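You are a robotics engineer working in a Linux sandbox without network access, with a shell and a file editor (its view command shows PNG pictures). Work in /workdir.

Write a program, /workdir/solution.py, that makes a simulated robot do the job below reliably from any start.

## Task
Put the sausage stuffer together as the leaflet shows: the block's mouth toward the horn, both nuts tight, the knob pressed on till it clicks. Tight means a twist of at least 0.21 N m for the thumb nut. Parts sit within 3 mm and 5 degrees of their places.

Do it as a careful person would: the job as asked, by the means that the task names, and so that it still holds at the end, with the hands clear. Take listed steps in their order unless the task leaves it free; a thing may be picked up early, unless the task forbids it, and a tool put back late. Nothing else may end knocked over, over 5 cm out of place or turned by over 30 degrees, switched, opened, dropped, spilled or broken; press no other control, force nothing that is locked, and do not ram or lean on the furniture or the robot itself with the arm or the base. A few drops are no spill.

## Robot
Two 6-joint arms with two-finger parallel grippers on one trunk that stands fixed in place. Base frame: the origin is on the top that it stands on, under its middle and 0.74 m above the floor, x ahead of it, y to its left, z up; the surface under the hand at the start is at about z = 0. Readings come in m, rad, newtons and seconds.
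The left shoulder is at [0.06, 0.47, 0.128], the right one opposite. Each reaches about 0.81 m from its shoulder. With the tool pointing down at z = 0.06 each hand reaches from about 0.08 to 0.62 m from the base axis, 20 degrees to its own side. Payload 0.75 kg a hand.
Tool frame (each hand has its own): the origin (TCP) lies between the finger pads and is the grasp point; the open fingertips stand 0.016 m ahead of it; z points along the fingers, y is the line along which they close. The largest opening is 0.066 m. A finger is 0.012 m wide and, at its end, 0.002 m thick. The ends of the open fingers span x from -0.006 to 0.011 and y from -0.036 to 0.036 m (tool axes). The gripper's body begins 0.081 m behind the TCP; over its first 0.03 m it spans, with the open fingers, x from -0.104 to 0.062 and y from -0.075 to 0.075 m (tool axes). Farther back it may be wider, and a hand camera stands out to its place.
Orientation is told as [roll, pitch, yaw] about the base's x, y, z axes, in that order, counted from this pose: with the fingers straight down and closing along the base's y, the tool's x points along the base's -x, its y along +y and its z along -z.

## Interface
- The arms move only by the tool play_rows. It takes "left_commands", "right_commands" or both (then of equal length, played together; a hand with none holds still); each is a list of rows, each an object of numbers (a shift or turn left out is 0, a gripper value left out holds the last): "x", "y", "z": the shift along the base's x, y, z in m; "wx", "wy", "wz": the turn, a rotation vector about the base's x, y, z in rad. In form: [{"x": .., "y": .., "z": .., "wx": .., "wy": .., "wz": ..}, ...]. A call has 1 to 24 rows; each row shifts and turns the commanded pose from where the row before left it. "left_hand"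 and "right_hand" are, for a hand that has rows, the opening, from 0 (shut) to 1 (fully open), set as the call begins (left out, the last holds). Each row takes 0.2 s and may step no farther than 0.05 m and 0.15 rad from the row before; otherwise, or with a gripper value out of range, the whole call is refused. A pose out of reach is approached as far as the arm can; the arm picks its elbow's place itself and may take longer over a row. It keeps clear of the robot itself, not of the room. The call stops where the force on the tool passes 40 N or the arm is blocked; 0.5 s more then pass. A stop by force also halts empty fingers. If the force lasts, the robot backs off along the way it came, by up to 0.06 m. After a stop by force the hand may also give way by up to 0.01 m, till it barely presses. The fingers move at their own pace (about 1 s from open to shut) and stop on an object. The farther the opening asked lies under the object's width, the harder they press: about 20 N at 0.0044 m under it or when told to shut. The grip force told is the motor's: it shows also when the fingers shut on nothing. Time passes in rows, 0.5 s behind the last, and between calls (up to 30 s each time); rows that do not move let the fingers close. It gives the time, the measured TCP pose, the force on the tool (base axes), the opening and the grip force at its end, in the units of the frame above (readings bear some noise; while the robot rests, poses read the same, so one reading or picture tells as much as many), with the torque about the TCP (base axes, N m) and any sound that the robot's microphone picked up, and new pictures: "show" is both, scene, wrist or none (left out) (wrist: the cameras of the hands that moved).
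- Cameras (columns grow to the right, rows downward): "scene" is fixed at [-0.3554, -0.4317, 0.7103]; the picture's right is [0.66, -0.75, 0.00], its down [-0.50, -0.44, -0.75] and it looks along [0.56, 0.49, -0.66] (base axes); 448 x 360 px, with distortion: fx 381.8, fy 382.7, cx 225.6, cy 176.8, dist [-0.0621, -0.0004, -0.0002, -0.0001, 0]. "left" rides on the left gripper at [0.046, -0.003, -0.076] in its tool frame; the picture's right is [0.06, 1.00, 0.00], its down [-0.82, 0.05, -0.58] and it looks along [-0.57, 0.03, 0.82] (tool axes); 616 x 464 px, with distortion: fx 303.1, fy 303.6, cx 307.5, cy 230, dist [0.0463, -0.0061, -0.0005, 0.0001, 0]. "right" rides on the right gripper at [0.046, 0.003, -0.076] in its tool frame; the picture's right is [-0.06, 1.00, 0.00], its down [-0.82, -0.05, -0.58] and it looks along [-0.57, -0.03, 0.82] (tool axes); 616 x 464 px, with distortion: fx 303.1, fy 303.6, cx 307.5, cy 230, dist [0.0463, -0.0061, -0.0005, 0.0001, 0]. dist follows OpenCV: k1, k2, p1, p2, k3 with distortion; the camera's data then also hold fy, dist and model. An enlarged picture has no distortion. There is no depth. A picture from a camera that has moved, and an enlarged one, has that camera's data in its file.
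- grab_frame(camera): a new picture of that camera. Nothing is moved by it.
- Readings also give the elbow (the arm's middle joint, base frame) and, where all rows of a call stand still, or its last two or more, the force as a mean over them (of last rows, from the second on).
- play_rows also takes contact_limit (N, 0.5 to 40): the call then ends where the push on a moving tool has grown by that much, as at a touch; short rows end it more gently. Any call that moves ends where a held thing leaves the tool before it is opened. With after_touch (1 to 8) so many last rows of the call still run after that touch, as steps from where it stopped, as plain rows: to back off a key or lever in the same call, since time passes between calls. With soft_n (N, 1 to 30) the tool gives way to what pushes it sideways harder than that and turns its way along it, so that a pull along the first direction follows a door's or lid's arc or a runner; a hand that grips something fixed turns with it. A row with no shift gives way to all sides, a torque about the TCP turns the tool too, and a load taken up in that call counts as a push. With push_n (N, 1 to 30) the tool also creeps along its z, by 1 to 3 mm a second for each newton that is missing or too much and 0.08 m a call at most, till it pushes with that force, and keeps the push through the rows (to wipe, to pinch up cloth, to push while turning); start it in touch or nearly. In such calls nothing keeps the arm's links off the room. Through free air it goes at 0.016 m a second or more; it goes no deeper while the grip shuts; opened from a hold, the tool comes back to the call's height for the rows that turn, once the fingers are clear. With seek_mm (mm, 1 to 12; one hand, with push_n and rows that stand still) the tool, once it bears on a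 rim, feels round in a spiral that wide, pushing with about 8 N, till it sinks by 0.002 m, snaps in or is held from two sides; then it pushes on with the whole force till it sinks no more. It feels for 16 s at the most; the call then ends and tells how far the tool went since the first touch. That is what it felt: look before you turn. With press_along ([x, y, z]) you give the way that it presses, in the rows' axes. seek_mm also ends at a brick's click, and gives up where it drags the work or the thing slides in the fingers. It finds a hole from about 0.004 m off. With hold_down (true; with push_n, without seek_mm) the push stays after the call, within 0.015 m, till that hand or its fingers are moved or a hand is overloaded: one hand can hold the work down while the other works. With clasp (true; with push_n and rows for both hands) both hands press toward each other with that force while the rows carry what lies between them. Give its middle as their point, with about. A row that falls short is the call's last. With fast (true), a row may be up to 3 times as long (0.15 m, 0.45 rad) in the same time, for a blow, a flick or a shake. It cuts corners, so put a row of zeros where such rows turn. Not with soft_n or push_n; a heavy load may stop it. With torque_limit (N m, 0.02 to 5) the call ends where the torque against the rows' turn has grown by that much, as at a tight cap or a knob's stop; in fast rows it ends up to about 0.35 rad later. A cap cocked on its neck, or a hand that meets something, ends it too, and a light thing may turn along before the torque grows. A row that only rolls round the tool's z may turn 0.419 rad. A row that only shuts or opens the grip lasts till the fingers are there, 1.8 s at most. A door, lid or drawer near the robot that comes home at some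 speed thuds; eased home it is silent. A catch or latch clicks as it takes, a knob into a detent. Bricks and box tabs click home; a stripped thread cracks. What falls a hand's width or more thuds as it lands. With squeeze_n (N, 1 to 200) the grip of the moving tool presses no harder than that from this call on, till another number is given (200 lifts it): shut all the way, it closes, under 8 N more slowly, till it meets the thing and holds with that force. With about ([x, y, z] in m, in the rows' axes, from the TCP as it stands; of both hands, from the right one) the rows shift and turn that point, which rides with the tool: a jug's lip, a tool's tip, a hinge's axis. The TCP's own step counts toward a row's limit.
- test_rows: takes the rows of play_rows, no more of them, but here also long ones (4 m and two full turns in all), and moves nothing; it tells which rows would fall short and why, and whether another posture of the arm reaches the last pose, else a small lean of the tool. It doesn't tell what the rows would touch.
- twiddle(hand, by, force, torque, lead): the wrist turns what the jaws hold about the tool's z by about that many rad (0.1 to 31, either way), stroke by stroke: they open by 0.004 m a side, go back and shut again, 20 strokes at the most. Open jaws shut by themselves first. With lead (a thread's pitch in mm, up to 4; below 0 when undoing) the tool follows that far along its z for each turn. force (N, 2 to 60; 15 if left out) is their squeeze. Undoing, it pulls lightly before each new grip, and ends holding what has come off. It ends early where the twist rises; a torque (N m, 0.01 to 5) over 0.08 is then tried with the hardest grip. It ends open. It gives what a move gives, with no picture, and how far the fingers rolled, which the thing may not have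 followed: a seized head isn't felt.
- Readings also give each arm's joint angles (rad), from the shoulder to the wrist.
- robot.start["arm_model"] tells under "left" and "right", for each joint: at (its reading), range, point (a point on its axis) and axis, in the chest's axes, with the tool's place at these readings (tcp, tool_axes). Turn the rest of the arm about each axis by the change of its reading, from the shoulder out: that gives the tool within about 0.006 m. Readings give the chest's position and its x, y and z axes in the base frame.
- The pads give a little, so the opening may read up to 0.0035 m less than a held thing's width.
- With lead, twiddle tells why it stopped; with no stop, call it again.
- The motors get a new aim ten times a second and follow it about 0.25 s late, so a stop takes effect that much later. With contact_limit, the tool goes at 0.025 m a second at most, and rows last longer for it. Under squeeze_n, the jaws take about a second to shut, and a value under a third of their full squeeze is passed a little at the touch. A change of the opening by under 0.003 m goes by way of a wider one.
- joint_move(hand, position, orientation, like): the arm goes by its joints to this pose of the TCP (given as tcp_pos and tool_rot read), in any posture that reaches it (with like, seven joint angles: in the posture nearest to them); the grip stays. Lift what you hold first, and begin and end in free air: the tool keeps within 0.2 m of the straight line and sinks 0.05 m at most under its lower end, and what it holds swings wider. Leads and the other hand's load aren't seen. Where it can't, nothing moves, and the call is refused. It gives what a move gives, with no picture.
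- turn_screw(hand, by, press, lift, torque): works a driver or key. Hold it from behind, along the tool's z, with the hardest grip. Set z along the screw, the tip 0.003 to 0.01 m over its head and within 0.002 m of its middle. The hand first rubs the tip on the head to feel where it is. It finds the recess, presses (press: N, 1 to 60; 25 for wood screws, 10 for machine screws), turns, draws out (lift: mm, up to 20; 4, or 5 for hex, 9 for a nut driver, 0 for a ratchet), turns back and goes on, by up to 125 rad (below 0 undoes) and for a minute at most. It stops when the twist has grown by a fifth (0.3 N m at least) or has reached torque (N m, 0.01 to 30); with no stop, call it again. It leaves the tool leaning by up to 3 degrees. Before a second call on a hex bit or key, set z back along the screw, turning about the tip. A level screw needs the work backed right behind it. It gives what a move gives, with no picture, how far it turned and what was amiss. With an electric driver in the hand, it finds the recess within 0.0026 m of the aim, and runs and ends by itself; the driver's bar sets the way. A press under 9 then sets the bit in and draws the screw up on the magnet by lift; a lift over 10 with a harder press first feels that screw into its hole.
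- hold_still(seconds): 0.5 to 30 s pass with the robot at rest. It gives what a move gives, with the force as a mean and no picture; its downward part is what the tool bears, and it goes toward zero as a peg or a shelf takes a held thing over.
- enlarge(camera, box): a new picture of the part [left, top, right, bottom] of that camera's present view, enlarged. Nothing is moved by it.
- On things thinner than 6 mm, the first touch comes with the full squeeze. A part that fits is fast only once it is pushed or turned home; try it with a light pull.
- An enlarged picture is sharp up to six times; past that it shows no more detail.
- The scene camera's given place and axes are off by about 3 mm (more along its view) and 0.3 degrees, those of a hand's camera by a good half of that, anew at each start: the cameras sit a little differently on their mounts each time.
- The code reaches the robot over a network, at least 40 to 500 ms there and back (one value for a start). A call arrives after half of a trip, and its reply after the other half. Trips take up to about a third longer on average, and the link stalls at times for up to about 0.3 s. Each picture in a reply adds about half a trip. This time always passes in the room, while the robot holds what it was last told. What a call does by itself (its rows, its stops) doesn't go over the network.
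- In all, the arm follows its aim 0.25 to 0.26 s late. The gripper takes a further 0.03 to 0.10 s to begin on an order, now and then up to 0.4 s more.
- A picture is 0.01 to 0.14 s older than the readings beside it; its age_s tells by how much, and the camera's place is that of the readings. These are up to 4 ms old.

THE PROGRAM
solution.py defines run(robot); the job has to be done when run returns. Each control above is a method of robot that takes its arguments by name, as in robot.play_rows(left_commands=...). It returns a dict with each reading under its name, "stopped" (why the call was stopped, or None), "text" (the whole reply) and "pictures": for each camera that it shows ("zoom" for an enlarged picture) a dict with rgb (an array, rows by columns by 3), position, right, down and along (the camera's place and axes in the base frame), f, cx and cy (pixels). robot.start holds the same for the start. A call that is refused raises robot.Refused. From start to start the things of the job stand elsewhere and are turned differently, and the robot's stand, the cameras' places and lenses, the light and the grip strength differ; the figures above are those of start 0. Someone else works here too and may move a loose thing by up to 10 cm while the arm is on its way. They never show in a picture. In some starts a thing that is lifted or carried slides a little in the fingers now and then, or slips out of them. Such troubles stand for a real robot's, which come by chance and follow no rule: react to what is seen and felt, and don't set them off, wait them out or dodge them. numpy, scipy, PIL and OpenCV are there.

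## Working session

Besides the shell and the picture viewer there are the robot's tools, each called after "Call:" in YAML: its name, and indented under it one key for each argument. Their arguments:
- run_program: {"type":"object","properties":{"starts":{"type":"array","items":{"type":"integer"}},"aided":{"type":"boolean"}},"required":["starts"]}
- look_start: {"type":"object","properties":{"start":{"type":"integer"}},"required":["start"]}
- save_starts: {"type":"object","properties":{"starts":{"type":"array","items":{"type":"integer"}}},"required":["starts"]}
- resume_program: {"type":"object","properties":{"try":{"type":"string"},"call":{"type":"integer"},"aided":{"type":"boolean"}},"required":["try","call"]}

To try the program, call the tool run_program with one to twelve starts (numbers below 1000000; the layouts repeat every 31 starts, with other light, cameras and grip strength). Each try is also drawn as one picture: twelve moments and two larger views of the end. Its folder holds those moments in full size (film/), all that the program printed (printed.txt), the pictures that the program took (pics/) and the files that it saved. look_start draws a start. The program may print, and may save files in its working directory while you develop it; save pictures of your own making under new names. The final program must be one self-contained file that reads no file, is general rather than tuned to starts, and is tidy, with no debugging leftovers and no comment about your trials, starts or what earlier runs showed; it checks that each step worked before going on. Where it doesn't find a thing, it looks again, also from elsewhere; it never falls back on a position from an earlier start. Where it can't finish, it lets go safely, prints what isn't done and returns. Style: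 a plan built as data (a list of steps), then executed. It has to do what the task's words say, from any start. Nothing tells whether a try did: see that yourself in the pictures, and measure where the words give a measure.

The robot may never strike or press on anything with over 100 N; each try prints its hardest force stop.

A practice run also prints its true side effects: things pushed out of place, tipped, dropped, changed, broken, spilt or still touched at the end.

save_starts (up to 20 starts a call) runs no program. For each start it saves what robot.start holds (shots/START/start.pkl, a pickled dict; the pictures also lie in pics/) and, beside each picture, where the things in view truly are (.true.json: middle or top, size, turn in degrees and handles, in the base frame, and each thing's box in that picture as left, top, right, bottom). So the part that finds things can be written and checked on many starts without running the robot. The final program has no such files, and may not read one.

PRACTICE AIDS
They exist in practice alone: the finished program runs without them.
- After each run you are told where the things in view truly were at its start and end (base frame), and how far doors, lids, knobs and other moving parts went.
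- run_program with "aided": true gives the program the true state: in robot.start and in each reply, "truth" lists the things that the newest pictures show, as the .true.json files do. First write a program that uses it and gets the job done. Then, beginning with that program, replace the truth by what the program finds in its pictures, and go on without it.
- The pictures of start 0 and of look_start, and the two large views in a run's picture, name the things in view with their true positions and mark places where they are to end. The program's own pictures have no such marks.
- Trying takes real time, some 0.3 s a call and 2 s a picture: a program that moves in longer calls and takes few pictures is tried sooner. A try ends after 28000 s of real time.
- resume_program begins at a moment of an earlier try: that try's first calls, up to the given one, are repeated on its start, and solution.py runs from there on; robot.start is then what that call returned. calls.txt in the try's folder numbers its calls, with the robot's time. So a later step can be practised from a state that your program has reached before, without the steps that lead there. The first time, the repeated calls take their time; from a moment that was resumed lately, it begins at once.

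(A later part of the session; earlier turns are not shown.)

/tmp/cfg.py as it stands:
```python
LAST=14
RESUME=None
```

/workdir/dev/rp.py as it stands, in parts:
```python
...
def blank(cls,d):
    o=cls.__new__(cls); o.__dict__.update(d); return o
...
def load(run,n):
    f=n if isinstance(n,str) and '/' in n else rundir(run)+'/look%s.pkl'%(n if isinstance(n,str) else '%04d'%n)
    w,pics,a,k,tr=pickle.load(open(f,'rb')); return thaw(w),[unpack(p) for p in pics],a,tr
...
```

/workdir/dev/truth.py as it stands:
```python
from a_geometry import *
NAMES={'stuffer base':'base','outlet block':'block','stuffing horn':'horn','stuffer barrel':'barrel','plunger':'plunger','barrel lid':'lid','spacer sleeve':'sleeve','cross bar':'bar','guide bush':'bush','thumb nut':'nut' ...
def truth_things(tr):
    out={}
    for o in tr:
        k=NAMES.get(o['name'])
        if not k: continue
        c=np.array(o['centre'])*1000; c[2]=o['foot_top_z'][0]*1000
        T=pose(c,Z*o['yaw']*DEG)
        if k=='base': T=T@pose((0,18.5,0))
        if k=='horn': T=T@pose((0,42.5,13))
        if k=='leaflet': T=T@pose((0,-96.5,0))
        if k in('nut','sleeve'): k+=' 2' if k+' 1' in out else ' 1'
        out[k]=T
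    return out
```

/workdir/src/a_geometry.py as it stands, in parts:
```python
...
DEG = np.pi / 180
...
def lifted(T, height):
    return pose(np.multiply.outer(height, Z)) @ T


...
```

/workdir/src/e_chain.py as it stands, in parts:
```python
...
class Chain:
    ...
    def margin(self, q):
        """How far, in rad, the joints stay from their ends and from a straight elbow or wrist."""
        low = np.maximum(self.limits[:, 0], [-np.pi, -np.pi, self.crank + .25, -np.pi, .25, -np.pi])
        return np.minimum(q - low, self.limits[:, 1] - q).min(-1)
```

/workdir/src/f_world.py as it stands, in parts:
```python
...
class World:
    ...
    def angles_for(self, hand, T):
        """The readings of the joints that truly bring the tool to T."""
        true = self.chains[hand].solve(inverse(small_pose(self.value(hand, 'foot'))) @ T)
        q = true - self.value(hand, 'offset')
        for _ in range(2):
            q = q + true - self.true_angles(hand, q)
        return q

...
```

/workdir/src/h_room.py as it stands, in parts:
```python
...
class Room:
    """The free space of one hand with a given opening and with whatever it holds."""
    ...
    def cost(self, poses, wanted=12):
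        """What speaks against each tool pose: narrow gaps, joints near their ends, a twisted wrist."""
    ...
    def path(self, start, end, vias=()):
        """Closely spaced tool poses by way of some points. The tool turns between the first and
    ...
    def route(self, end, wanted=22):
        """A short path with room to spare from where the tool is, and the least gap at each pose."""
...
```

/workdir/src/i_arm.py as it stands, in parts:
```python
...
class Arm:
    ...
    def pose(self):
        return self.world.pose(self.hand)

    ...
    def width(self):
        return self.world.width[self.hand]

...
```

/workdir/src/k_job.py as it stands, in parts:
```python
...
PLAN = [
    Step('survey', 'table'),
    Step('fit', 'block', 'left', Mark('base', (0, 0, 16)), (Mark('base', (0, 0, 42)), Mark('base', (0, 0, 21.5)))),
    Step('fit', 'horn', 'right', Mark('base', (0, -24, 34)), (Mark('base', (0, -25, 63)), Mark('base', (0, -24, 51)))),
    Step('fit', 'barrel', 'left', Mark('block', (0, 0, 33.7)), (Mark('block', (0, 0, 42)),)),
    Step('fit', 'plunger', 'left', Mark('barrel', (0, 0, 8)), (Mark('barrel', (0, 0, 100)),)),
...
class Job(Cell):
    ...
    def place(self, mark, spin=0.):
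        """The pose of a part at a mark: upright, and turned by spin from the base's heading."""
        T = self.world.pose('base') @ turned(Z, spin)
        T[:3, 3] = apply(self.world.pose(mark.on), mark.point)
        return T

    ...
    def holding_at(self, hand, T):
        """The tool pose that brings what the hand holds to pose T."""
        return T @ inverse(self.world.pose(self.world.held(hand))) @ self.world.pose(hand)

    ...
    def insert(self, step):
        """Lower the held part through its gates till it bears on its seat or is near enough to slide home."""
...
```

```bash
cd /workdir; cat src/h_room.py; cat dev/mk.py dev/build.py dev/sum.sh dev/lg.sh dev/tw.py
```

```text
from g_search import *
# ---------------------------------------------------------------------------------------------
# Free space: clearance, routes, grasps and viewpoints
# ---------------------------------------------------------------------------------------------


class Trouble(Exception):
    """Something did not go as it should."""


class NoRoom(Trouble):
    """A move could not be planned, and nothing has moved."""


class Room:
    """The free space of one hand with a given opening and with whatever it holds."""
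    GUARD = 8

    def __init__(self, world, hand, opening=None, ignore=None):
        self.world, self.hand, self.chain = world, hand, world.chains[hand]
        held, other = world.held(hand), OTHER[hand]
        opening = world.width[hand] if opening is None else opening
        points = [PALM.skin] + [FINGERS[side].skin + side * opening / 2 * Y for side in (-1, 1)]
        if held:
            points.append(apply(inverse(world.pose(hand)) @ world.pose(held), world.things[held].shape.skin))
        points = np.vstack(points)
        cell = np.unique(points // 30, axis=0, return_inverse=True)[1].ravel()
        sizes = np.bincount(cell)
        self.clusters = np.array([np.resize(points[cell == i], (sizes.max(), 3)) for i in range(len(sizes))])
        self.centres = self.clusters.mean(1)
        self.radii = norm(self.clusters - self.centres[:, None]).max(1)
        bodies = [body for body in world.bodies() if body[0] not in (held, ignore)]
        bodies += [(None, TRUNK, np.eye(4)), (None, TABLE, pose(world.floor * Z))]
        bodies += world.limbs(other) + world.fingers(other)
        self.obstacles = [(shape, inverse(T), self.GUARD * (name == other)) for name, shape, T in bodies]

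    def distances(self, poses, obstacles, limit):
        _, joints, _ = self.chain.links(self.chain.solve(poses))
        along = np.linspace(0, 1, 10)[:, None]
        forearm = joints[:, [2]] * (1 - along) + joints[:, [4]] * along
        centres = np.hstack([apply(poses, self.centres), forearm])
        gaps = np.full((len(poses), len(obstacles)), float(limit))
        for column, (shape, to_own, margin) in zip(gaps.T, obstacles):
            rough = shape.distance(apply(to_own, centres.reshape(-1, 3))).reshape(len(poses), -1) - margin
            np.minimum(column, rough[:, len(self.radii):].min(1) - LIMB_RADIUS, out=column)
            row, cluster = np.nonzero(rough[:, :len(self.radii)] - self.radii < limit)
            if len(row):
                fine = shape.distance(apply(to_own @ poses[row], self.clusters[cluster]).reshape(-1, 3)) - margin
                np.minimum.at(column, row, fine.reshape(len(row), -1).min(1))
        return gaps

    def gaps(self, poses, limit):
        """For each tool pose (rows) the gap to each obstacle, up to a limit. The robot guards a
        margin around its own body, going by its readings and not by the true pose."""
        read = self.chain.forward(self.world.angles_for(self.hand, poses))
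        return np.hstack([self.distances(poses, self.obstacles, limit),
                          self.distances(read, [(TRUNK, np.eye(4), self.GUARD)], limit)])

    def cost(self, poses, wanted=12):
        """What speaks against each tool pose: narrow gaps, joints near their ends, a twisted wrist."""
        flat = poses.reshape(-1, 4, 4)
        q = self.world.angles_for(self.hand, flat)
        margin, cost = self.chain.margin(q), np.full(len(flat), np.inf)
        able = (margin > .04) & (flat[:, 2, 2] < 0)
        if able.any():
            gaps = self.gaps(flat[able], wanted)
            cost[able] = (20 * (1 - gaps / wanted) ** 2 + 2.5 * np.maximum(6 - gaps, 0) ** 2).sum(1)
        cost += 100 * np.maximum(.25 - margin, 0) ** 2 + .1 * np.abs(q[:, [3, 5]]).sum(1)
        return cost.reshape(poses.shape[:-2])

    def path(self, start, end, vias=()):
        """Closely spaced tool poses by way of some points. The tool turns between the first and
        the last of these, keeping what it holds upright as far as the wrist can bend."""
        corners = np.array([start[:3, 3], *vias, end[:3, 3]])
        first, last = self.chain.solve(start), self.chain.solve(end)
        legs = norm(np.diff(corners, axis=0)) + .01
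        turning = np.r_[0, legs[1:-1], 0] if len(vias) else legs
        turning = turning / turning.sum()
        marks = np.r_[0, np.cumsum(np.hypot(legs, 130 * np.abs(last - first)[3:].max() * turning))]
        at = spaced(0, marks[-1], 9)
        share = np.interp(at, marks, np.r_[0, np.cumsum(turning)])[:, None]
        poses = self.chain.forward(first + share * (last - first))
        up = start[2, :3] + share * (end[2, :3] - start[2, :3])
        poses = pose(turn=swing(dot(poses[:, :3, :3], up[:, None]), Z)) @ poses
        poses[:, :3, 3] = np.transpose([np.interp(at, marks, column) for column in corners.T])
        for _ in range(4):
            q = self.chain.solve(poses)
            q[:, 4] -= .55 * np.maximum(q[:, 4] - max(self.chain.limits[4, 1] - .15, first[4], last[4]), 0)
            poses[:, :3, :3] = self.chain.forward(q)[:, :3, :3]
        return poses

    def route(self, end, wanted=22):
        """A short path with room to spare from where the tool is, and the least gap at each pose."""
        start, rng = self.world.pose(self.hand), np.random.default_rng(0)
        a, b = start[:3, 3], end[:3, 3]
        options = [[]]
        for _ in range(400):
            top = max(a[2], b[2]) + 220 * rng.uniform() ** 2
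            near, far = (p + (top - p[2]) * min(1, rng.uniform(0, 1.4)) * Z for p in (a, b))
            middle = near + rng.uniform(.2, .8) * (far - near) + 90 * rng.uniform() * rng.normal(size=3)
            options.append([near, np.r_[middle[:2], top], far])
        lengths = [norm(np.diff([a, *vias, b], axis=0)).sum() for vias in options]
        least = np.minimum(self.gaps(np.array([start, end]), 7).min(0) - 1.5, 5)
        best, found, patience = np.inf, None, np.inf
        for i in np.argsort(lengths):
            if lengths[i] > best - 60 or patience < 0:
                break
            poses = self.path(start, end, options[i])
            q = self.world.angles_for(self.hand, poses)
            margin = self.chain.margin(q)
            if margin.min() < min(.02, margin[0] - .01) or np.abs(np.diff(q, axis=0)).max() > 1:
                continue
            patience -= 1
            if (self.gaps(poses[::4], 5) < least).any():
                continue
            gaps = self.gaps(poses, wanted)
            cost = lengths[i] + 100 * ((1 - gaps / wanted) ** 2).sum()
            if cost < best and (gaps >= least).all():
                best, found, patience = cost, (poses, gaps.min(1)), 40
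        if found is None:
            raise NoRoom(f'the {self.hand} hand has no free way')
        return found

    def viewpoint(self, target, distance, azimuth, slope, roll):
        """A free tool pose whose camera sees the target from about the given place. The azimuth is
        that of the line of sight, the slope is counted from straight down."""
        changes = np.array(list(itertools.product((0, 1, 2, 3), (0, 1, -1, 2, -2), (0, 1, -1, 2, -2),
                                                  (0, 1, -1, 2, -2, 4, -4))))
        distances, azimuths, slopes, rolls = ([distance, azimuth, slope, roll] + changes * [25, .25, .15, .4]).T
        poses = (pose(target) @ turned(Z, azimuths) @ turned(Y, np.pi - slopes) @ turned(Z, rolls)
                 @ pose(np.outer(-distances, Z), SIGHT * Y) @ pose(-self.world.mounts[self.hand][:3, 3]))
        cost = 3 * self.cost(poses, 22) + dot(changes, changes)
        if cost.min() > 100:
            raise NoRoom(f'the {self.hand} hand has no place to look from')
        return poses[cost.argmin()]


# The angle between the tool's axis and the line of sight that passes clear of the open fingers.
SIGHT = 18 * DEG
# The point of the tool that bears on a held thing.
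PAD = np.array([3, 0, 10])


class Grip(NamedTuple):
    """How a kind of thing may be held: its width there, the opening before, points of the thing
    for the pads, and in degrees the tool's greatest tilt on the upright thing and its headings."""
    width: float
    opening: float
    points: list
    tilt: int = 45
    headings: tuple = (0,)


GRIPS = dict(block=Grip(46, 63, [(0, y, z) for z in (19, 25) for y in (0, -8, 8)], 50, (90, 270)),
             horn=Grip(17, 36, [(0, -33, -1)], 30, (90, 270)),
             barrel=Grip(3, 24, [(0, 36.6, 87)], 10, (0, 180)),
             plunger=Grip(12, 38, [(0, 0, z) for z in (100, 120, 140)]),
             lid=Grip(31.2, 52, [(0, 0, 21)]),
             sleeve=Grip(17.7, 38, [(0, 0, 50)], 55),
             bar=Grip(33.6, 52, [(0, 0, z) for z in (7, 9)]),
             bush=Grip(29.8, 48, [(0, 0, z) for z in (20, 13)]),
             nut=Grip(31.4, 50, [(0, 0, z) for z in (13, 8)]),
             knob=Grip(43.7, 62, [(0, 0, 28)]))


class Grasp(NamedTuple):
    """The tool's pose on the thing, the index of the goal chosen and the thing's turn there."""
    tool: np.ndarray
    goal: int
    spin: float


def backed(T, distance):
    return T @ pose(-distance * Z)


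def hold_styles(kind, upright):
    """The tool's poses on a kind of thing. One that lies tipped may be taken from any side."""
    grip = GRIPS[kind]
    tilts = range(-grip.tilt, grip.tilt + 1, 5) if upright else range(-150, 151, 10)
    tools = np.array([pose(point, heading * DEG * Z) @ DOWN @ turned(Y, tilt * DEG) @ pose(-PAD)
                      for point, heading, tilt in itertools.product(grip.points, grip.headings, tilts)])
    return tools if upright or kind != 'block' else np.vstack([tools, turned(Z, np.pi / 2) @ tools])


def choose_grasp(world, hand, name, goals, top, tried):
    """The grasp with most room both where the thing is and on the way down from the height top to
    one of some goals. Grasps like those already tried are shunned."""
    thing, T = world.things[name], world.pose(name)
    spins = np.arange(0, 359 * DEG, thing.shape.period or 15 * DEG)
    tools = turned(Z, spins) @ hold_styles(thing.kind, T[2, 2] > .9)[:, None]
    room = Room(world, hand, GRIPS[thing.kind].opening)
    taken = T @ tools
    taking = room.cost(taken) + room.cost(backed(taken, 40)) + 8 * (1 + taken[..., 2, 2])
    for old in tried:
        taking += 40 * np.exp(-(((taken - old) / [.4, .4, .4, 20]) ** 2).sum((-2, -1)))
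    promising = taking.min(1) <= taking.min() + 150
    tools, taking = tools[promising], taking[promising]
    room = Room(world, hand, GRIPS[thing.kind].width + 10, ignore=name)
    put, heights = goals[:, None, None] @ tools, top - goals[:, None, None, 2, 3]
    putting = sum(room.cost(lifted(put, share * heights)) for share in (0, .6, 1)) + room.cost(backed(put, 35))
    putting += 8 * (1 + put[..., 2, 2]) + .3 * (heights.max() - heights)
    total = taking.min(1) + putting.min((0, 2))
    if total.min() > 200:
        raise NoRoom(f'the {hand} hand has no room to handle the {name}')
    style = total.argmin()
    goal, spin = np.unravel_index(putting[:, style].argmin(), (len(goals), len(spins)))
    best = taking[style].argmin()
    return Grasp(tools[style, best], goal, spins[spin] - spins[best])
"""mk.py LAST [run cp] [extra.py]"""
import sys,glob,base64,zlib,pickle
sys.path.insert(0,'/workdir/dev')
from build import build
a=sys.argv[1:]; ex=[x for x in a if x.endswith('.py')]; a=[x for x in a if x not in ex]
blob=None
if len(a)>1:
    raw=open(glob.glob(f'/workdir/runs/{a[1]}*')[0]+'/cp%02d.pkl'%int(a[2]),'rb').read(); blob=base64.b85encode(zlib.compress(raw)); print('resume at call',pickle.loads(raw)[1])
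open('/tmp/cfg.py','w').write(f'LAST={a[0]}\nRESUME={blob!r}\n')
build(sorted(glob.glob('/workdir/src/*.py'))+['/tmp/cfg.py','/workdir/dev/harness.py']+ex)
import sys,re,glob
def build(files,out='/workdir/solution.py'):
    text=''
    for f in files:
        s=re.sub(r'^from [a-z]_\w+ import \*\n','',open(f).read(),flags=re.M)
        text+=('\n\n' if text else '')+s.strip('\n')+'\n'
    open(out,'w').write(text); compile(text,out,'exec'); print(len(text.splitlines()),'lines')
if __name__=='__main__': build(sys.argv[1:])
for d in /workdir/runs/$1_*; do echo "== $(basename $d) $(grep -c placed $d/printed.txt) steps; $(grep '  twist' $d/printed.txt | awk '{printf "%s ", $2}') $(grep ^END $d/printed.txt)"; grep -v -E "^ +(look|seek|route|follow|nudge|push|grip|lowered|grasp|gap|wide|twist)|^ *$|^CHECK|^STEP|^END|placed|torque grew|heard: snap" $d/printed.txt | cut -c1-${2:-150} | head -${3:-14}; done
# lg.sh run_start from to [width]
awk -v a=$2 -v b=$3 '{ if (match($0,/(look|nudge|push|follow|grip|!) +[0-9]+/)) { s=substr($0,RSTART,RLENGTH); sub(/[^0-9]*/,"",s); n=s+0 } if (n>=a && n<=b) print }' /workdir/runs/$1/printed.txt | grep -v "^ *$" | sed -E 's/^ +//; s/ cpu [0-9.]+//' | cut -c1-${4:-170}
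import sys; sys.path.insert(0,'/workdir/dev')
from rp import *
for d in sorted(glob.glob('/workdir/runs/%s*'%sys.argv[1])):
    L=pickle.load(open(d+'/log.pkl','rb')); print(d.split('/')[-1]); line=[]; free={h:[] for h in HANDS}; p0=None
    for n,name,k,r in L:
        if name!='play_rows': continue
        h='left' if 'left_commands' in k else 'right'; rows=k[h+'_commands']; T=read_pose(r,h); tq=-T[:3,2]@r[h+'_torque']
        w=np.array([[x[c] for c in('wx','wy','wz')] for x in rows])@T[:3,2]
        if 'torque_limit' in k and w[0]>0 and not r['stopped']: free[h].append(round(100*tq))
        if len(rows)==5 and abs(w[0]-.05)<.01 and abs(w[1])<1e-6:
            if not line: line=[f'  {n} {h} grip {r[h+"_grip_force"]} free {free[h]} :']; p0=T[:3,3]; free[h]=[]
            line.append('%d'%(100*tq)); last=(r[h+'_grip_width'],norm(T[:3,3]-p0).round(1))
        elif line: print(*line,last,'after',round(100*tq)); line=[]
```

```bash
cd /workdir; python3 dev/mk.py 15; ls runs | sed 's/.*start//' | sort -n | uniq -c | tr '\n' ' '
```

```text
2315 lines
      7 0       3 1       2 2       2 3       2 4       6 5       3 6       1 7       2 8       7 9       2 10       3 11       1 12       1 13       2 14       1 15       1 16 
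```

Call:
run_program:
  starts: [3,4,16,17,18,19]
  aided: true

```text
start 3: the program ran to its end; ended at 1178 s after 684 calls; force stops 0; side effects: none; picture: runs/022_start3/film.png
truly, at the start (base frame, m): stuffer base middle [0.199, 0.034, 0.1], turned -102.0 degrees; outlet block middle [0.075, 0.215, 0.031], turned 0.0 degrees; stuffing horn middle [0.061, -0.196, 0.027], turned -11.0 degrees; stuffer barrel middle [0.202, 0.325, 0.06], turned -90.0 degrees; plunger middle [0.202, 0.215, 0.098], turned -90.0 degrees; barrel lid middle [0.08, 0.325, 0.023], turned -90.0 degrees; spacer sleeve middle [0.248, -0.162, 0.04], turned -101.0 degrees; spacer sleeve middle [0.236, -0.226, 0.04], turned -101.0 degrees; cross bar middle [0.115, -0.213, 0.024], turned -101.0 degrees; guide bush middle [0.223, -0.295, 0.021], turned -101.0 degrees; thumb nut middle [0.189, -0.151, 0.019], turned 79.0 degrees; thumb nut middle [0.177, -0.215, 0.019], turned 79.0 degrees; palm knob middle [0.161, -0.283, 0.031], turned 79.0 degrees; sausage stuffer leaflet middle [0.423, -0.036, 0.133], turned -88.0 degrees; blue dish cloth middle [0.331, -0.522, 0.019], its own corners [[0.221, -0.568, 0.006], [0.315, -0.485, 0.001], [0.454, -0.451, 0.001], [0.329, -0.576, 0.001]], 34% lying open; fittings board middle [0.15, -0.22, 0.014], turned -101.0 degrees
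truly, at the end (base frame, m): stuffer base middle [0.199, 0.035, 0.1], turned -101.0 degrees; outlet block middle [0.218, 0.032, 0.037], turned -101.0 degrees; stuffing horn middle [0.152, 0.045, 0.035], turned -101.0 degrees; stuffer barrel middle [0.217, 0.032, 0.1], turned -101.0 degrees; plunger middle [0.216, 0.031, 0.146], turned -102.0 degrees; barrel lid middle [0.217, 0.032, 0.157], turned -82.0 degrees; spacer sleeve middle [0.23, 0.094, 0.14], turned -59.0 degrees; spacer sleeve middle [0.205, -0.032, 0.14], turned -82.0 degrees; cross bar middle [0.217, 0.032, 0.177], turned -101.0 degrees; guide bush middle [0.216, 0.032, 0.184], turned -147.0 degrees; thumb nut middle [0.205, -0.031, 0.192], turned 31.0 degrees; thumb nut middle [0.23, 0.094, 0.192], turned -14.0 degrees; palm knob middle [0.216, 0.031, 0.239], turned 98.0 degrees; sausage stuffer leaflet middle [0.423, -0.036, 0.133], turned -88.0 degrees; fittings board middle [0.15, -0.22, 0.014], turned -101.0 degrees; barrel board middle [0.14, 0.27, 0.005], turned -90.0 degrees

start 4: the program ran to its end; ended at 1164 s after 689 calls; force stops 0; side effects: none; picture: runs/022_start4/film.png
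truly, at the start (base frame, m): stuffer base middle [0.171, 0.001, 0.1], turned -88.0 degrees; outlet block middle [0.075, 0.215, 0.031], turned 0.0 degrees; stuffing horn middle [0.071, -0.233, 0.027], turned 2.0 degrees; stuffer barrel middle [0.202, 0.325, 0.06], turned -90.0 degrees; plunger middle [0.202, 0.215, 0.098], turned -90.0 degrees; barrel lid middle [0.08, 0.325, 0.023], turned -90.0 degrees; spacer sleeve middle [0.245, -0.157, 0.04], turned -88.0 degrees; spacer sleeve middle [0.248, -0.222, 0.04], turned -88.0 degrees; cross bar middle [0.127, -0.237, 0.024], turned -88.0 degrees; guide bush middle [0.251, -0.292, 0.021], turned -88.0 degrees; thumb nut middle [0.185, -0.159, 0.019], turned 92.0 degrees; thumb nut middle [0.188, -0.224, 0.019], turned 92.0 degrees; palm knob middle [0.188, -0.294, 0.031], turned 92.0 degrees; sausage stuffer leaflet middle [0.42, -0.006, 0.133], turned -85.0 degrees; blue dish cloth middle [0.331, -0.522, 0.019], its own corners [[0.221, -0.568, 0.006], [0.315, -0.485, 0.001], [0.454, -0.451, 0.001], [0.329, -0.577, 0.001]], 34% lying open; fittings board middle [0.163, -0.235, 0.014], turned -88.0 degrees
truly, at the end (base frame, m): stuffer base middle [0.171, 0.001, 0.1], turned -88.0 degrees; outlet block middle [0.19, 0.002, 0.037], turned -88.0 degrees; stuffing horn middle [0.124, -0.001, 0.035], turned -88.0 degrees; stuffer barrel middle [0.19, 0.002, 0.1], turned -118.0 degrees; plunger middle [0.189, 0.003, 0.146], turned -103.0 degrees; barrel lid middle [0.19, 0.002, 0.157], turned 137.0 degrees; spacer sleeve middle [0.187, 0.066, 0.14], turned 137.0 degrees; spacer sleeve middle [0.193, -0.062, 0.14], turned -60.0 degrees; cross bar middle [0.19, 0.003, 0.177], turned -88.0 degrees; guide bush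 middle [0.19, 0.002, 0.184], turned -42.0 degrees; thumb nut middle [0.187, 0.066, 0.192], turned 49.0 degrees; thumb nut middle [0.192, -0.062, 0.192], turned 28.0 degrees; palm knob middle [0.19, 0.002, 0.239], turned 109.0 degrees; sausage stuffer leaflet middle [0.42, -0.006, 0.133], turned -85.0 degrees; fittings board middle [0.163, -0.235, 0.014], turned -88.0 degrees; barrel board middle [0.14, 0.27, 0.005], turned -90.0 degrees

start 16: the program ran to its end; ended at 463 s after 289 calls; force stops 0; side effects: none; picture: runs/022_start16/film.png
truly, at the start (base frame, m): stuffer base middle [0.18, 0.046, 0.1], turned -95.0 degrees; outlet block middle [0.075, 0.215, 0.031], turned 0.0 degrees; stuffing horn middle [0.052, -0.23, 0.027], turned -2.0 degrees; stuffer barrel middle [0.202, 0.325, 0.06], turned -90.0 degrees; plunger middle [0.202, 0.215, 0.098], turned -90.0 degrees; barrel lid middle [0.08, 0.325, 0.023], turned -90.0 degrees; spacer sleeve middle [0.231, -0.169, 0.04], turned -92.0 degrees; spacer sleeve middle [0.229, -0.234, 0.04], turned -92.0 degrees; cross bar middle [0.107, -0.239, 0.024], turned -92.0 degrees; guide bush middle [0.226, -0.304, 0.021], turned -92.0 degrees; thumb nut middle [0.171, -0.166, 0.019], turned 88.0 degrees; thumb nut middle [0.169, -0.231, 0.019], turned 88.0 degrees; palm knob middle [0.163, -0.301, 0.031], turned 88.0 degrees; sausage stuffer leaflet middle [0.415, 0.051, 0.133], turned -86.0 degrees; blue dish cloth middle [0.331, -0.522, 0.019], its own corners [[0.221, -0.568, 0.006], [0.315, -0.485, 0.001], [0.454, -0.451, 0.001], [0.329, -0.576, 0.001]], 34% lying open; fittings board middle [0.143, -0.24, 0.014], turned -92.0 degrees
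truly, at the end (base frame, m): stuffer base middle [0.18, 0.046, 0.1], turned -95.0 degrees; outlet block middle [0.199, 0.044, 0.037], turned -95.0 degrees; stuffing horn middle [0.133, 0.051, 0.035], turned -95.0 degrees; stuffer barrel middle [0.199, 0.043, 0.1], turned -128.0 degrees; plunger middle [0.2, 0.043, 0.146], turned -95.0 degrees; barrel lid middle [0.2, 0.043, 0.157], turned -80.0 degrees; spacer sleeve middle [0.232, -0.168, 0.04], turned -94.0 degrees; spacer sleeve middle [0.193, -0.019, 0.14], turned -82.0 degrees; cross bar middle [0.107, -0.239, 0.024], turned -92.0 degrees; guide bush middle [0.226, -0.304, 0.021], turned -92.0 degrees; thumb nut middle [0.171, -0.167, 0.019], turned 88.0 degrees; thumb nut middle [0.169, -0.232, 0.019], turned 88.0 degrees; palm knob middle [0.163, -0.301, 0.031], turned 88.0 degrees; fittings board middle [0.143, -0.241, 0.014], turned -92.0 degrees; barrel board middle [0.14, 0.27, 0.005], turned -90.0 degrees; sausage stuffer leaflet middle [0.415, 0.051, 0.133], turned -86.0 degrees

start 17: the program ran to its end; ended at 929 s after 683 calls; force stops 0; side effects: none; picture: runs/022_start17/film.png
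truly, at the start (base frame, m): stuffer base middle [0.184, 0.031, 0.1], turned -91.0 degrees; outlet block middle [0.077, 0.217, 0.031], turned 0.0 degrees; stuffing horn middle [0.074, -0.231, 0.027], turned 3.0 degrees; stuffer barrel middle [0.204, 0.327, 0.06], turned -90.0 degrees; plunger middle [0.204, 0.217, 0.098], turned -90.0 degrees; barrel lid middle [0.082, 0.327, 0.023], turned -90.0 degrees; spacer sleeve middle [0.248, -0.155, 0.04], turned -87.0 degrees; spacer sleeve middle [0.251, -0.22, 0.04], turned -87.0 degrees; cross bar middle [0.131, -0.235, 0.024], turned -87.0 degrees; guide bush middle [0.254, -0.29, 0.021], turned -87.0 degrees; thumb nut middle [0.188, -0.158, 0.019], turned 93.0 degrees; thumb nut middle [0.191, -0.223, 0.019], turned 93.0 degrees; palm knob middle [0.191, -0.293, 0.031], turned 93.0 degrees; sausage stuffer leaflet middle [0.414, 0.002, 0.133], turned -88.0 degrees; fittings board middle [0.167, -0.234, 0.014], turned -87.0 degrees; blue dish cloth middle [0.331, -0.522, 0.019], its own corners [[0.221, -0.568, 0.006], [0.315, -0.485, 0.001], [0.454, -0.451, 0.001], [0.329, -0.577, 0.001]], 34% lying open
truly, at the end (base frame, m): stuffer base middle [0.184, 0.031, 0.1], turned -91.0 degrees; outlet block middle [0.203, 0.031, 0.037], turned -91.0 degrees; stuffing horn middle [0.136, 0.032, 0.035], turned -91.0 degrees; stuffer barrel middle [0.203, 0.031, 0.1], turned -104.0 degrees; plunger middle [0.203, 0.031, 0.146], turned -106.0 degrees; barrel lid middle [0.204, 0.031, 0.157], turned -166.0 degrees; spacer sleeve middle [0.202, -0.033, 0.14], turned -72.0 degrees; spacer sleeve middle [0.204, 0.095, 0.14], turned 135.0 degrees; cross bar middle [0.203, 0.032, 0.177], turned -91.0 degrees; guide bush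 middle [0.203, 0.031, 0.184], turned -29.0 degrees; thumb nut middle [0.203, 0.095, 0.192], turned 9.0 degrees; thumb nut middle [0.202, -0.033, 0.192], turned 86.0 degrees; palm knob middle [0.203, 0.031, 0.239], turned 106.0 degrees; sausage stuffer leaflet middle [0.414, 0.002, 0.133], turned -88.0 degrees; fittings board middle [0.167, -0.234, 0.014], turned -87.0 degrees; barrel board middle [0.142, 0.272, 0.005], turned -90.0 degrees

start 18: the program ran to its end; ended at 957 s after 695 calls; force stops 0; side effects: none; picture: runs/022_start18/film.png
truly, at the start (base frame, m): stuffer base middle [0.193, 0.016, 0.1], turned -72.0 degrees; outlet block middle [0.075, 0.215, 0.031], turned 0.0 degrees; stuffing horn middle [0.053, -0.24, 0.027], turned 4.0 degrees; stuffer barrel middle [0.202, 0.325, 0.06], turned -90.0 degrees; plunger middle [0.202, 0.215, 0.098], turned -90.0 degrees; barrel lid middle [0.08, 0.325, 0.023], turned -90.0 degrees; spacer sleeve middle [0.224, -0.158, 0.04], turned -86.0 degrees; spacer sleeve middle [0.229, -0.222, 0.04], turned -86.0 degrees; cross bar middle [0.109, -0.242, 0.024], turned -86.0 degrees; guide bush middle [0.234, -0.292, 0.021], turned -86.0 degrees; thumb nut middle [0.164, -0.162, 0.019], turned 94.0 degrees; thumb nut middle [0.169, -0.227, 0.019], turned 94.0 degrees; palm knob middle [0.172, -0.297, 0.031], turned 94.0 degrees; sausage stuffer leaflet middle [0.417, -0.103, 0.133], turned -88.0 degrees; blue dish cloth middle [0.331, -0.522, 0.019], its own corners [[0.221, -0.568, 0.006], [0.315, -0.485, 0.001], [0.454, -0.451, 0.001], [0.329, -0.576, 0.001]], 34% lying open; fittings board middle [0.145, -0.239, 0.014], turned -86.0 degrees
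truly, at the end (base frame, m): stuffer base middle [0.194, 0.016, 0.1], turned -71.0 degrees; outlet block middle [0.211, 0.023, 0.037], turned -71.0 degrees; stuffing horn middle [0.148, 0.002, 0.035], turned -71.0 degrees; stuffer barrel middle [0.212, 0.023, 0.1], turned -116.0 degrees; plunger middle [0.211, 0.024, 0.146], turned -102.0 degrees; barrel lid middle [0.211, 0.024, 0.157], turned -86.0 degrees; spacer sleeve middle [0.232, -0.038, 0.14], turned -64.0 degrees; spacer sleeve middle [0.191, 0.082, 0.14], turned 74.0 degrees; cross bar middle [0.211, 0.023, 0.177], turned 108.0 degrees; guide bush middle [0.212, 0.024, 0.184], turned -26.0 degrees; thumb nut middle [0.232, -0.038, 0.192], turned 2.0 degrees; thumb nut middle [0.191, 0.083, 0.192], turned -106.0 degrees; palm knob middle [0.211, 0.024, 0.239], turned 113.0 degrees; barrel board middle [0.14, 0.27, 0.005], turned -90.0 degrees; fittings board middle [0.145, -0.24, 0.014], turned -85.0 degrees; sausage stuffer leaflet middle [0.417, -0.103, 0.133], turned -88.0 degrees

start 19: the program ran to its end; ended at 954 s after 689 calls; force stops 0; side effects: none; picture: runs/022_start19/film.png
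truly, at the start (base frame, m): stuffer base middle [0.207, 0.038, 0.1], turned -107.0 degrees; outlet block middle [0.078, 0.22, 0.031], turned 1.0 degrees; stuffing horn middle [0.059, -0.23, 0.027], turned 3.0 degrees; stuffer barrel middle [0.203, 0.333, 0.06], turned -89.0 degrees; plunger middle [0.205, 0.223, 0.098], turned -89.0 degrees; barrel lid middle [0.081, 0.33, 0.023], turned -89.0 degrees; spacer sleeve middle [0.232, -0.154, 0.04], turned -87.0 degrees; spacer sleeve middle [0.235, -0.219, 0.04], turned -87.0 degrees; cross bar middle [0.115, -0.234, 0.024], turned -87.0 degrees; guide bush middle [0.238, -0.289, 0.021], turned -87.0 degrees; thumb nut middle [0.172, -0.157, 0.019], turned 93.0 degrees; thumb nut middle [0.175, -0.222, 0.019], turned 93.0 degrees; palm knob middle [0.175, -0.292, 0.031], turned 93.0 degrees; sausage stuffer leaflet middle [0.424, 0.073, 0.133], turned -89.0 degrees; fittings board middle [0.151, -0.233, 0.014], turned -87.0 degrees; blue dish cloth middle [0.331, -0.522, 0.019], its own corners [[0.221, -0.568, 0.006], [0.315, -0.485, 0.001], [0.454, -0.451, 0.001], [0.329, -0.577, 0.001]], 34% lying open
truly, at the end (base frame, m): stuffer base middle [0.207, 0.038, 0.1], turned -108.0 degrees; outlet block middle [0.225, 0.033, 0.037], turned -108.0 degrees; stuffing horn middle [0.161, 0.052, 0.035], turned -108.0 degrees; stuffer barrel middle [0.224, 0.033, 0.1], turned -122.0 degrees; plunger middle [0.225, 0.034, 0.146], turned -92.0 degrees; barrel lid middle [0.224, 0.034, 0.157], turned -137.0 degrees; spacer sleeve middle [0.244, 0.093, 0.14], turned -122.0 degrees; spacer sleeve middle [0.205, -0.028, 0.14], turned -65.0 degrees; cross bar middle [0.225, 0.033, 0.177], turned -108.0 degrees; guide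 bush middle [0.225, 0.033, 0.184], turned -47.0 degrees; thumb nut middle [0.244, 0.094, 0.192], turned 97.0 degrees; thumb nut middle [0.205, -0.028, 0.192], turned 26.0 degrees; palm knob middle [0.225, 0.034, 0.239], turned 103.0 degrees; sausage stuffer leaflet middle [0.424, 0.073, 0.133], turned -89.0 degrees; fittings board middle [0.151, -0.233, 0.014], turned -87.0 degrees; barrel board middle [0.142, 0.276, 0.005], turned -89.0 degrees
```

```bash
cd /workdir; bash dev/sum.sh 022 170 16; python3 dev/tw.py 022
```

```text
== 022_start16 6 steps;  END t 462.6 cpu 152
fit sleeve 2: the right hand has no free way
fit sleeve 2: the right hand has no free way
fit sleeve 2: the right hand has no free way
fit sleeve 2: the right hand has no free way
fit sleeve 2: the right hand has no free way
fit sleeve 2: the right hand has no free way
FAILED 289 Trouble('gave up')
== 022_start17 14 steps; 0.38 0.42  END t 927.1 cpu 231
== 022_start18 14 steps; 0.4 0.39  END t 954.5 cpu 225
== 022_start19 14 steps; 0.4 0.38  END t 951.5 cpu 230
== 022_start3 14 steps; 0.4 0.42  END t 1173.8 cpu 227
fit bush: the bush has slipped out of the fingers
      ! 320 play_rows ['stopped in row 1 (right hand): the held thing left the tool; the commanded pose is now the measured one'] 
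    identify True bush [0.0 0.0 1.0 220.8 -295.3 10.6]
== 022_start4 14 steps; 0.39 0.39  END t 1160.0 cpu 220
022_start16
022_start17
  496 right grip 25.7 free [3, 7, 5, 6, 1, 6, 7, 3] : 23 7 15 11 22 26 31 36 39 (0.0296, np.float64(0.9)) after -5
  629 left grip 26.3 free [8, 3, 5, 8, 4, 5, 7] : 26 23 9 15 10 19 28 28 34 38 44 (0.0296, np.float64(0.2)) after 5
022_start18
  490 right grip 33.1 free [3, 1, 2, 2, 6, 0, 3] : 25 26 32 36 44 (0.0308, np.float64(0.1)) after -12
  640 left grip 32.9 free [4, 2, 2, 2, 5, 8, 4, 3, 5] : 20 19 31 27 19 11 15 22 27 34 37 40 (0.0296, np.float64(0.5)) after -1
022_start19
  494 right grip 33.2 free [1, 7, 1, 2, -1, 5, 3, 3] : 25 30 34 38 41 (0.0294, np.float64(0.2)) after 1
  634 left grip 33.3 free [6, 4, 4, 5, -1, 7, 8, 5] : 11 14 17 23 30 37 36 38 (0.0294, np.float64(0.1)) after -5
022_start3
  490 right grip 32.9 free [0, 3, 2, 1, 0, 0, 1] : 18 23 28 37 41 (0.0303, np.float64(0.4)) after -10
  635 left grip 33.2 free [3, 4, 5, 2, 4, 2, 5] : 20 23 18 12 27 33 38 45 (0.0292, np.float64(0.3)) after -5
022_start4
  496 right grip 24.3 free [5, 9, 1, 3, 1, 4, 3, 3, 26] : 21 31 32 36 42 (0.0296, np.float64(0.5)) after -5
  637 left grip 23.9 free [4, 3, 3, 6, 4, 6, 3, 7] : 3 7 17 22 26 27 34 37 40 (0.0298, np.float64(0.3)) after -1
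```

```bash
cd /workdir; bash dev/lg.sh 022_start16 255 300 200 | tail -50; cat dev/rp.py; cat dev/dry.py
```

```text
look 255 r base 92/74 sleeve 2 74/60[0.4 0.4 0.2 0.6 -0.1 -0.0] nut 1 16/34 nut 2 14/45 knob 25/16
grasp tilt 50 [9.3 -2.5 54.1] goal 1 right tries 1
look 256 s base 85/291 block 85/10 barrel 69/97 plunger 81/38 lid 81/67 horn 82/49 sleeve 1 90/36 sleeve 2 65/37
fit sleeve 2: the right hand has no free way
look 258 s base 85/291 block 89/10 barrel 70/97 plunger 80/38 lid 82/67 horn 83/49 sleeve 1 90/36 sleeve 2 69/37
look 259 s base 85/290 block 89/10 barrel 70/97 plunger 80/38 lid 81/67 horn 82/49 sleeve 1 91/36 sleeve 2 73/37
route left 2 gap 22.0 to [249.1 200.9 269.1]
follow 260 err [-0.9 0.3 -0.2 -0.1 0.2 -0.1] w 65.5
look 261 l base 72/135 block 99/0 barrel 84/68 plunger 93/36 lid 77/50 horn 45/32 sleeve 1 54/8 sleeve 2 94/20
fit sleeve 2: the right hand has no free way
look 263 s base 85/290 block 89/10 barrel 70/97 plunger 81/38 lid 80/69 horn 82/49 sleeve 1 91/36 sleeve 2 77/38
look 264 s base 85/290 block 90/10 barrel 70/97 plunger 80/38 lid 79/69 horn 83/49 sleeve 1 91/36 sleeve 2 81/37
route left 2 gap 22.0 to [249.1 200.9 269.1]
follow 265 err [-0.2 -0.2 0.9 -0.2 0.0 -0.1] w 65.5
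look 266 l base 78/133 block 99/0 barrel 86/67 plunger 91/36 lid 77/52 horn 36/32 sleeve 1 57/8 sleeve 2 92/21
fit sleeve 2: the right hand has no free way
look 268 s base 85/289 block 94/10 barrel 71/96 plunger 82/38 lid 79/69 horn 83/49 sleeve 1 91/36 sleeve 2 84/38
look 269 s base 85/289 block 91/10 barrel 71/96 plunger 82/38 lid 80/69 horn 84/49 sleeve 1 90/36 sleeve 2 85/38
route left 2 gap 22.0 to [249.1 200.9 269.1]
follow 270 err [0.1 -0.1 0.8 -0.2 -0.0 -0.0] w 65.5
look 271 l base 78/134 block 99/0 barrel 87/67 plunger 89/36 lid 78/52 horn 40/32 sleeve 1 55/8 sleeve 2 93/21
fit sleeve 2: the right hand has no free way
look 273 s base 85/289 block 94/10 barrel 72/96 plunger 82/38 lid 80/69 horn 83/49 sleeve 1 90/36 sleeve 2 83/37
look 274 s base 85/289 block 88/10 barrel 71/96 plunger 82/38 lid 80/69 horn 83/49 sleeve 1 92/36 sleeve 2 85/37
route left 2 gap 22.0 to [249.0 200.9 269.1]
follow 275 err [-0.1 1.0 -0.5 0.2 -0.1 -0.1] w 65.5
look 276 l base 77/139 block 99/1 barrel 82/72 plunger 90/36 lid 79/50 horn 39/32 sleeve 1 55/8 sleeve 2 93/20
fit sleeve 2: the right hand has no free way
look 278 s base 85/289 block 94/10 barrel 71/96 plunger 82/38 lid 80/69 horn 83/49 sleeve 1 92/36 sleeve 2 84/37
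look 279 s base 85/289 block 91/10 barrel 71/96 plunger 83/38 lid 80/69 horn 83/49 sleeve 1 92/36 sleeve 2 85/37
route left 2 gap 22.0 to [249.0 200.9 269.1]
follow 280 err [0.5 -0.2 0.7 -0.0 -0.2 0.2] w 65.5
look 281 l base 80/136 block 99/1 barrel 87/68 plunger 91/36 lid 76/52 horn 40/32 sleeve 1 56/8 sleeve 2 93/20
fit sleeve 2: the right hand has no free way
route left 37 gap 22.0 to [209.9 258.4 300.0]
follow 282 err [0.8 -0.1 -0.0 0.2 -0.1 -0.2] w 65.5
route right 2 gap 18.0 to [238.4 -171.8 84.1]
follow 284 err [0.6 0.1 -0.5 -0.0 -0.0 0.1] w 16.4
follow 285 err [-0.2 -0.7 -0.4 -0.1 0.4 -0.3] w 16.4
grip 287 29.7 29.4 0.0
follow 288 err [-0.9 0.4 0.1 0.4 -0.2 0.2] w 29.4
route right 29 gap 22.0 to [209.9 -258.6 300.0]
follow 289 err [-0.0 -0.3 0.6 -0.0 -0.4 -0.3] w 29.4
FAILED 289 Trouble('gave up')
END t 462.6
import sys,os; sys.path[:0]=['/workdir/src','/workdir/dev']
os.environ['OMP_NUM_THREADS']=os.environ['OPENBLAS_NUM_THREADS']='1'
import glob,pickle,json,time,copy
exec('from %s import *'%os.path.basename(sorted(glob.glob('/workdir/src/*.py'))[-1])[:-3])
from truth import truth_things
np.set_printoptions(linewidth=200,suppress=True,formatter={'float':lambda v:'%.1f'%v})
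D6=np.array([1,1,1,1/DEG,1/DEG,1/DEG])
def blank(cls,d):
    o=cls.__new__(cls); o.__dict__.update(d); return o
def thaw(world):
    w=blank(World,dict(world)); w.chains={h:blank(Chain,c) for h,c in w.chains.items()}
    w.things={n:blank(Thing,dict(t,shape=SHAPES[t['kind']])) for n,t in w.things.items()}; return w
def unpack(d):
    p=blank(Picture,d); p.rgb=cv2.imdecode(p.png,1).astype(np.float32); p.fields={}; p.fits={}; return p
def rundir(run): return sorted(glob.glob(f'/workdir/runs/{run}*'))[0]
def load(run,n):
    f=n if isinstance(n,str) and '/' in n else rundir(run)+'/look%s.pkl'%(n if isinstance(n,str) else '%04d'%n)
    w,pics,a,k,tr=pickle.load(open(f,'rb')); return thaw(w),[unpack(p) for p in pics],a,tr
def start_truth(s): return truth_things(json.load(open(f'/workdir/shots/{s}/pics/000_scene.true.json'))['things'])
def overlay(w,pic,gamma=.75,z=1):
    im=(255*(pic.rgb[:,:,::-1]/255)**gamma).astype(np.uint8).copy(); h=pic.camera
    im=cv2.resize(im,None,fx=z,fy=z,interpolation=cv2.INTER_CUBIC)
    seen=w.outline(pic,w.bodies()+w.fingers('left')+w.fingers('right'),w.screens(h)+w.bodies())
    for u in seen.pixel: cv2.circle(im,tuple(np.round(((u+.5)*z-.5)*16).astype(int)),10,(0,255,0),-1,cv2.LINE_AA,4)
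    return im
def show(ims,cols=2,width=616):
    ims=[cv2.resize(i,(width,int(width*.753))) for i in ims]
    while len(ims)%cols: ims.append(0*ims[0])
    cv2.imwrite('/workdir/pics/m.png',np.vstack([np.hstack(ims[i:i+cols]) for i in range(0,len(ims),cols)]))
def fits(pics): return ' '.join('%s %s'%(n,','.join('%d/%d'%(100*p.fits[n].share,p.fits[n].size) if n in p.fits else '-' for p in pics)) for n in dict.fromkeys(n for p in pics for n in p.fits))
"""dry.py [-f] starts : plan only; -f puts each part in a random fallen pose"""
import sys,os; sys.path[:0]=['/workdir/src','/workdir/dev']
os.environ['OMP_NUM_THREADS']=os.environ['OPENBLAS_NUM_THREADS']='1'
from k_job import *
from truth import truth_things
import pickle,json,time
np.set_printoptions(linewidth=200,suppress=True,precision=1)
class Fake:
    class Refused(Exception): pass
    def __init__(s,start): s.start=start; s.rows=0
import h_room,k_job,inspect as _i
COST=h_room.COST=[0]; exec(_i.getsource(choose_grasp).replace('    style = total','    COST[0]=total.min(); style = total'),vars(h_room)); k_job.choose_grasp=h_room.choose_grasp
W=[0]; LINE=[]
def play(self,aims,opening=None,**k):
    self.aim=self.world.q[self.hand]=aims[-1]; self.heard='snap'
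    if opening is not None: self.world.width[self.hand]=opening or W[0]
    return True
Arm.play=play; Arm.SLACK=Arm.DRAG=Arm.SAG=np.zeros(6); Arm.reset_aim=Arm.can_reach=lambda *a:True
no=lambda *a,**k:1
Job.confirm=Job.inspect=Job.check_base=Job.check_table=Job.shoot=World.seek=World.observe=World.lose=no
old=Job.pick
def pick(s,step,goals,top):
    old(s,step,goals,top); g=s.grasp; LINE.append('%s%d/%d=%d'%(step.hand[0],round(np.arccos(np.clip(-g.tool[2,2],-1,1))/DEG)*np.sign(g.tool[2,0]),g.goal,COST[0]))
Job.pick=pick
F='-f' in sys.argv
for s in map(int,[a for a in sys.argv[1:] if a[0]!='-']):
    d=pickle.load(open(f'/workdir/shots/{s}/start.pkl','rb')); job=Job(Fake(d),PLAN); w=job.world; rng=np.random.default_rng(s)
    T=truth_things(json.load(open(f'/workdir/shots/{s}/pics/000_scene.true.json'))['things'])
    print('START',s,T['base'][:3,3],round(bearing(T['base'][:3,0])/DEG),len(T))
    if len(T)<14: continue
    for k in T: w.put(k,T[k],np.zeros(6))
    w.floor=10; line=''
    for step in PLAN:
        if not step.gates: continue
        t=time.time(); name=step.name; kind=kind_of(name); W[0]=GRIPS[kind].width; LINE.clear(); sh=SHAPES[kind]; info=''
        while F:
            r=rests(kind,True); U=r[-1] if kind not in('horn','bar','lid') else r[0]; l=lookalikes(kind,U,True); U=l[rng.integers(len(l))] if kind=='block' else U
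            if kind in('nut','bush','knob'): U=turned(X,rng.choice([90,180])*DEG)
            U=turned(Z,rng.uniform(0,7))@U; p=T[name][:3,3]+rng.uniform(0,.8)*(T['base'][:3,3]-T[name][:3,3])+rng.normal(size=3)*30
            U=pose(p-apply(U,sh.middle))@U; U=lifted(U,rng.choice([0,10])-lowest(sh,U))
            if all(x.distance(apply(inverse(V)@U,sh.skin)).min()>3 for n,x,V in w.bodies()+[(0,TRUNK,np.eye(4))] if n!=name): w.put(name,U,np.zeros(6)); info=f'{w.middle(name)} {U[:3,2]}'; break
        try:
            job.park(step.hand); job.bring(step); job.insert(step); job.release(step)
        except Trouble as e:
            LINE.append('T:'+str(e)[4:28])
            try:
                assert not w.held(step.hand); job.park(step.hand); step=step._replace(hand=OTHER[step.hand]); job.bring(step); job.insert(step); job.release(step)
            except (Trouble,AssertionError) as e:
                LINE.append('FAIL:'+str(e)[4:28]); w.put(name,job.place(step.seat),np.zeros(6),'base')
        job.tried=[]
        if F: print('  ',name,info,*LINE,'%.0fs'%(time.time()-t))
        line+=f'{name[:3]} {" ".join(LINE)} '
    F or print('   ',line)
```

```bash
cd /workdir; cat > /tmp/a.py <<'E'
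import sys; sys.path.insert(0,'/workdir/dev')
from rp import *
w,p,a,tr=load('022_start16',258)
job=blank(Job,dict(world=w)); step=PLAN[7]
print('tool',w.pose('right')[:3].ravel(), 'q',w.q['right'], w.chains['right'].limits.T)
print('sleeve',w.pose('sleeve 2')[:3,2:].T)
room=Room(w,'right',w.width['right'])
for sp in range(0,360,15):
    gate=job.place(step.gates[0],sp*DEG); T=job.holding_at('right',lifted(gate,12))
    q=w.angles_for('right',T); c=room.cost(T[None])[0]
    if c<1e3:
        try: r=room.route(T); r=len(r[0]),r[1].min()
        except NoRoom as e: r=e
        print(sp,'q',np.round(q,2).tolist(),round(float(room.chain.margin(q)),3),round(c),r)
E
python3 /tmp/a.py; cat src/e_chain.py
```

```text
tool [-0.6 0.3 -0.7 238.5 0.2 1.0 0.2 -172.7 0.8 -0.0 -0.6 88.6] q [0.7 0.4 1.8 0.7 1.5 0.7] [[-3.1 -1.8 0.0 -3.1 -1.8 -3.1]
 [3.1 1.2 3.1 3.1 2.2 3.1]]
sleeve [[-0.0 0.0 1.0]
 [229.4 -169.9 34.9]]
0 q [1.4, 0.27, 1.34, -0.26, 0.64, -2.9] 0.156 1 (75, np.float64(13.59999408559861))
15 q [1.3, 0.26, 1.35, 0.18, 0.63, 2.81] 0.246 0 (55, np.float64(13.599994085598638))
30 q [1.21, 0.31, 1.27, 0.52, 0.78, 2.34] 0.533 0 (53, np.float64(13.599994085598667))
45 q [1.14, 0.41, 1.12, 0.7, 1.03, 2.04] 0.669 0 (51, np.float64(13.599994085598695))
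60 q [1.09, 0.58, 0.84, 0.79, 1.32, 1.88] 0.399 0 (50, np.float64(13.599994085598695))
315 q [1.6, 0.6, 0.8, -0.83, 1.35, -2.03] 0.359 0 the right hand has no free way
330 q [1.56, 0.43, 1.09, -0.75, 1.05, -2.17] 0.646 0 (77, np.float64(13.599994085598723))
345 q [1.49, 0.32, 1.26, -0.58, 0.8, -2.45] 0.554 0 (70, np.float64(11.544147349878923))
from a_geometry import *
# ---------------------------------------------------------------------------------------------
# Arm kinematics
# ---------------------------------------------------------------------------------------------

DOWN = np.diag([-1., 1, -1, 1])
JOINTS = [0, 1, 3, 4, 5, 6]


def read_pose(reading, hand):
    turn = Rotation.from_euler('xyz', reading[hand + '_tool_rot']).as_rotvec()
    return pose(1000 * np.array(reading[hand + '_tcp_pos']), turn) @ DOWN


class Chain:
    """The six joints of one arm. With all of them at zero it points straight up."""

    def __init__(self, start, hand):
        model = start['arm_model'][hand]
        chest = 1000 * np.array(start['chest position'])
        angles = np.array(model['at'])[JOINTS]
        _, self.shoulder, elbow, _, wrist, _ = 1000 * np.array(model['point'])[JOINTS] + chest
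        self.limits = np.array(model['range'])[JOINTS]
        self.side = np.sign(model['axis'][0][2])
        self.axes = [self.side * Z, Y, Y, self.side * Z, Y, self.side * Z]
        upper = (elbow - self.shoulder) @ (turned(self.axes[0], angles[0]) @ turned(Y, angles[1]))[:3, :3]
        self.crank = np.arctan2(upper[0], upper[2])
        self.upper, self.fore = norm(upper), norm(wrist - elbow)
        self.hand = norm(1000 * np.array(model['tcp']) + chest - wrist)
        self.offsets = [self.shoulder, 0 * Z, upper * [1, 0, 1], 0 * Z, self.fore * Z, 0 * Z]

    def links(self, q):
        """Tool pose, and each joint's point and axis, at the joint angles q."""
        T, points, axes = np.eye(4), [], []
        for offset, axis, angle in zip(self.offsets, self.axes, np.moveaxis(q, -1, 0)):
            T = T @ pose(offset, np.multiply.outer(angle, axis))
            points.append(T[..., :3, 3])
            axes.append(T[..., :3, :3] @ axis)
        return T @ pose(self.hand * Z), np.stack(points, -2), np.stack(axes, -2)

    def forward(self, q):
        return self.links(q)[0]

    def twists(self, q):
        """The base-frame twist (a column) of each joint."""
        _, points, axes = self.links(q)
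        return np.hstack([np.cross(points, axes), axes]).T

    def solve(self, T):
        """Joint angles for the tool pose T with the elbow up; out of reach the arm is straight."""
        wrist = T[..., :3, 3] - self.hand * T[..., :3, 2] - self.shoulder
        waist = bearing(wrist)
        bend = np.arccos(np.clip((dot(wrist, wrist) - self.upper ** 2 - self.fore ** 2)
                                 / (2 * self.upper * self.fore), -1, 1))
        rise = (np.arctan2(norm(wrist[..., :2]), wrist[..., 2])
                - np.arctan2(self.fore * np.sin(bend), self.upper + self.fore * np.cos(bend)))
        R = turned(Y, -rise - bend) @ turned(Z, -waist) @ T
        return np.stack([self.side * waist, rise - self.crank, bend + self.crank,
                         self.side * bearing(R[..., :, 2]), np.arccos(np.clip(R[..., 2, 2], -1, 1)),
                         self.side * np.arctan2(R[..., 2, 1], -R[..., 2, 0])], -1)

    def margin(self, q):
        """How far, in rad, the joints stay from their ends and from a straight elbow or wrist."""
        low = np.maximum(self.limits[:, 0], [-np.pi, -np.pi, self.crank + .25, -np.pi, .25, -np.pi])
        return np.minimum(q - low, self.limits[:, 1] - q).min(-1)
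```

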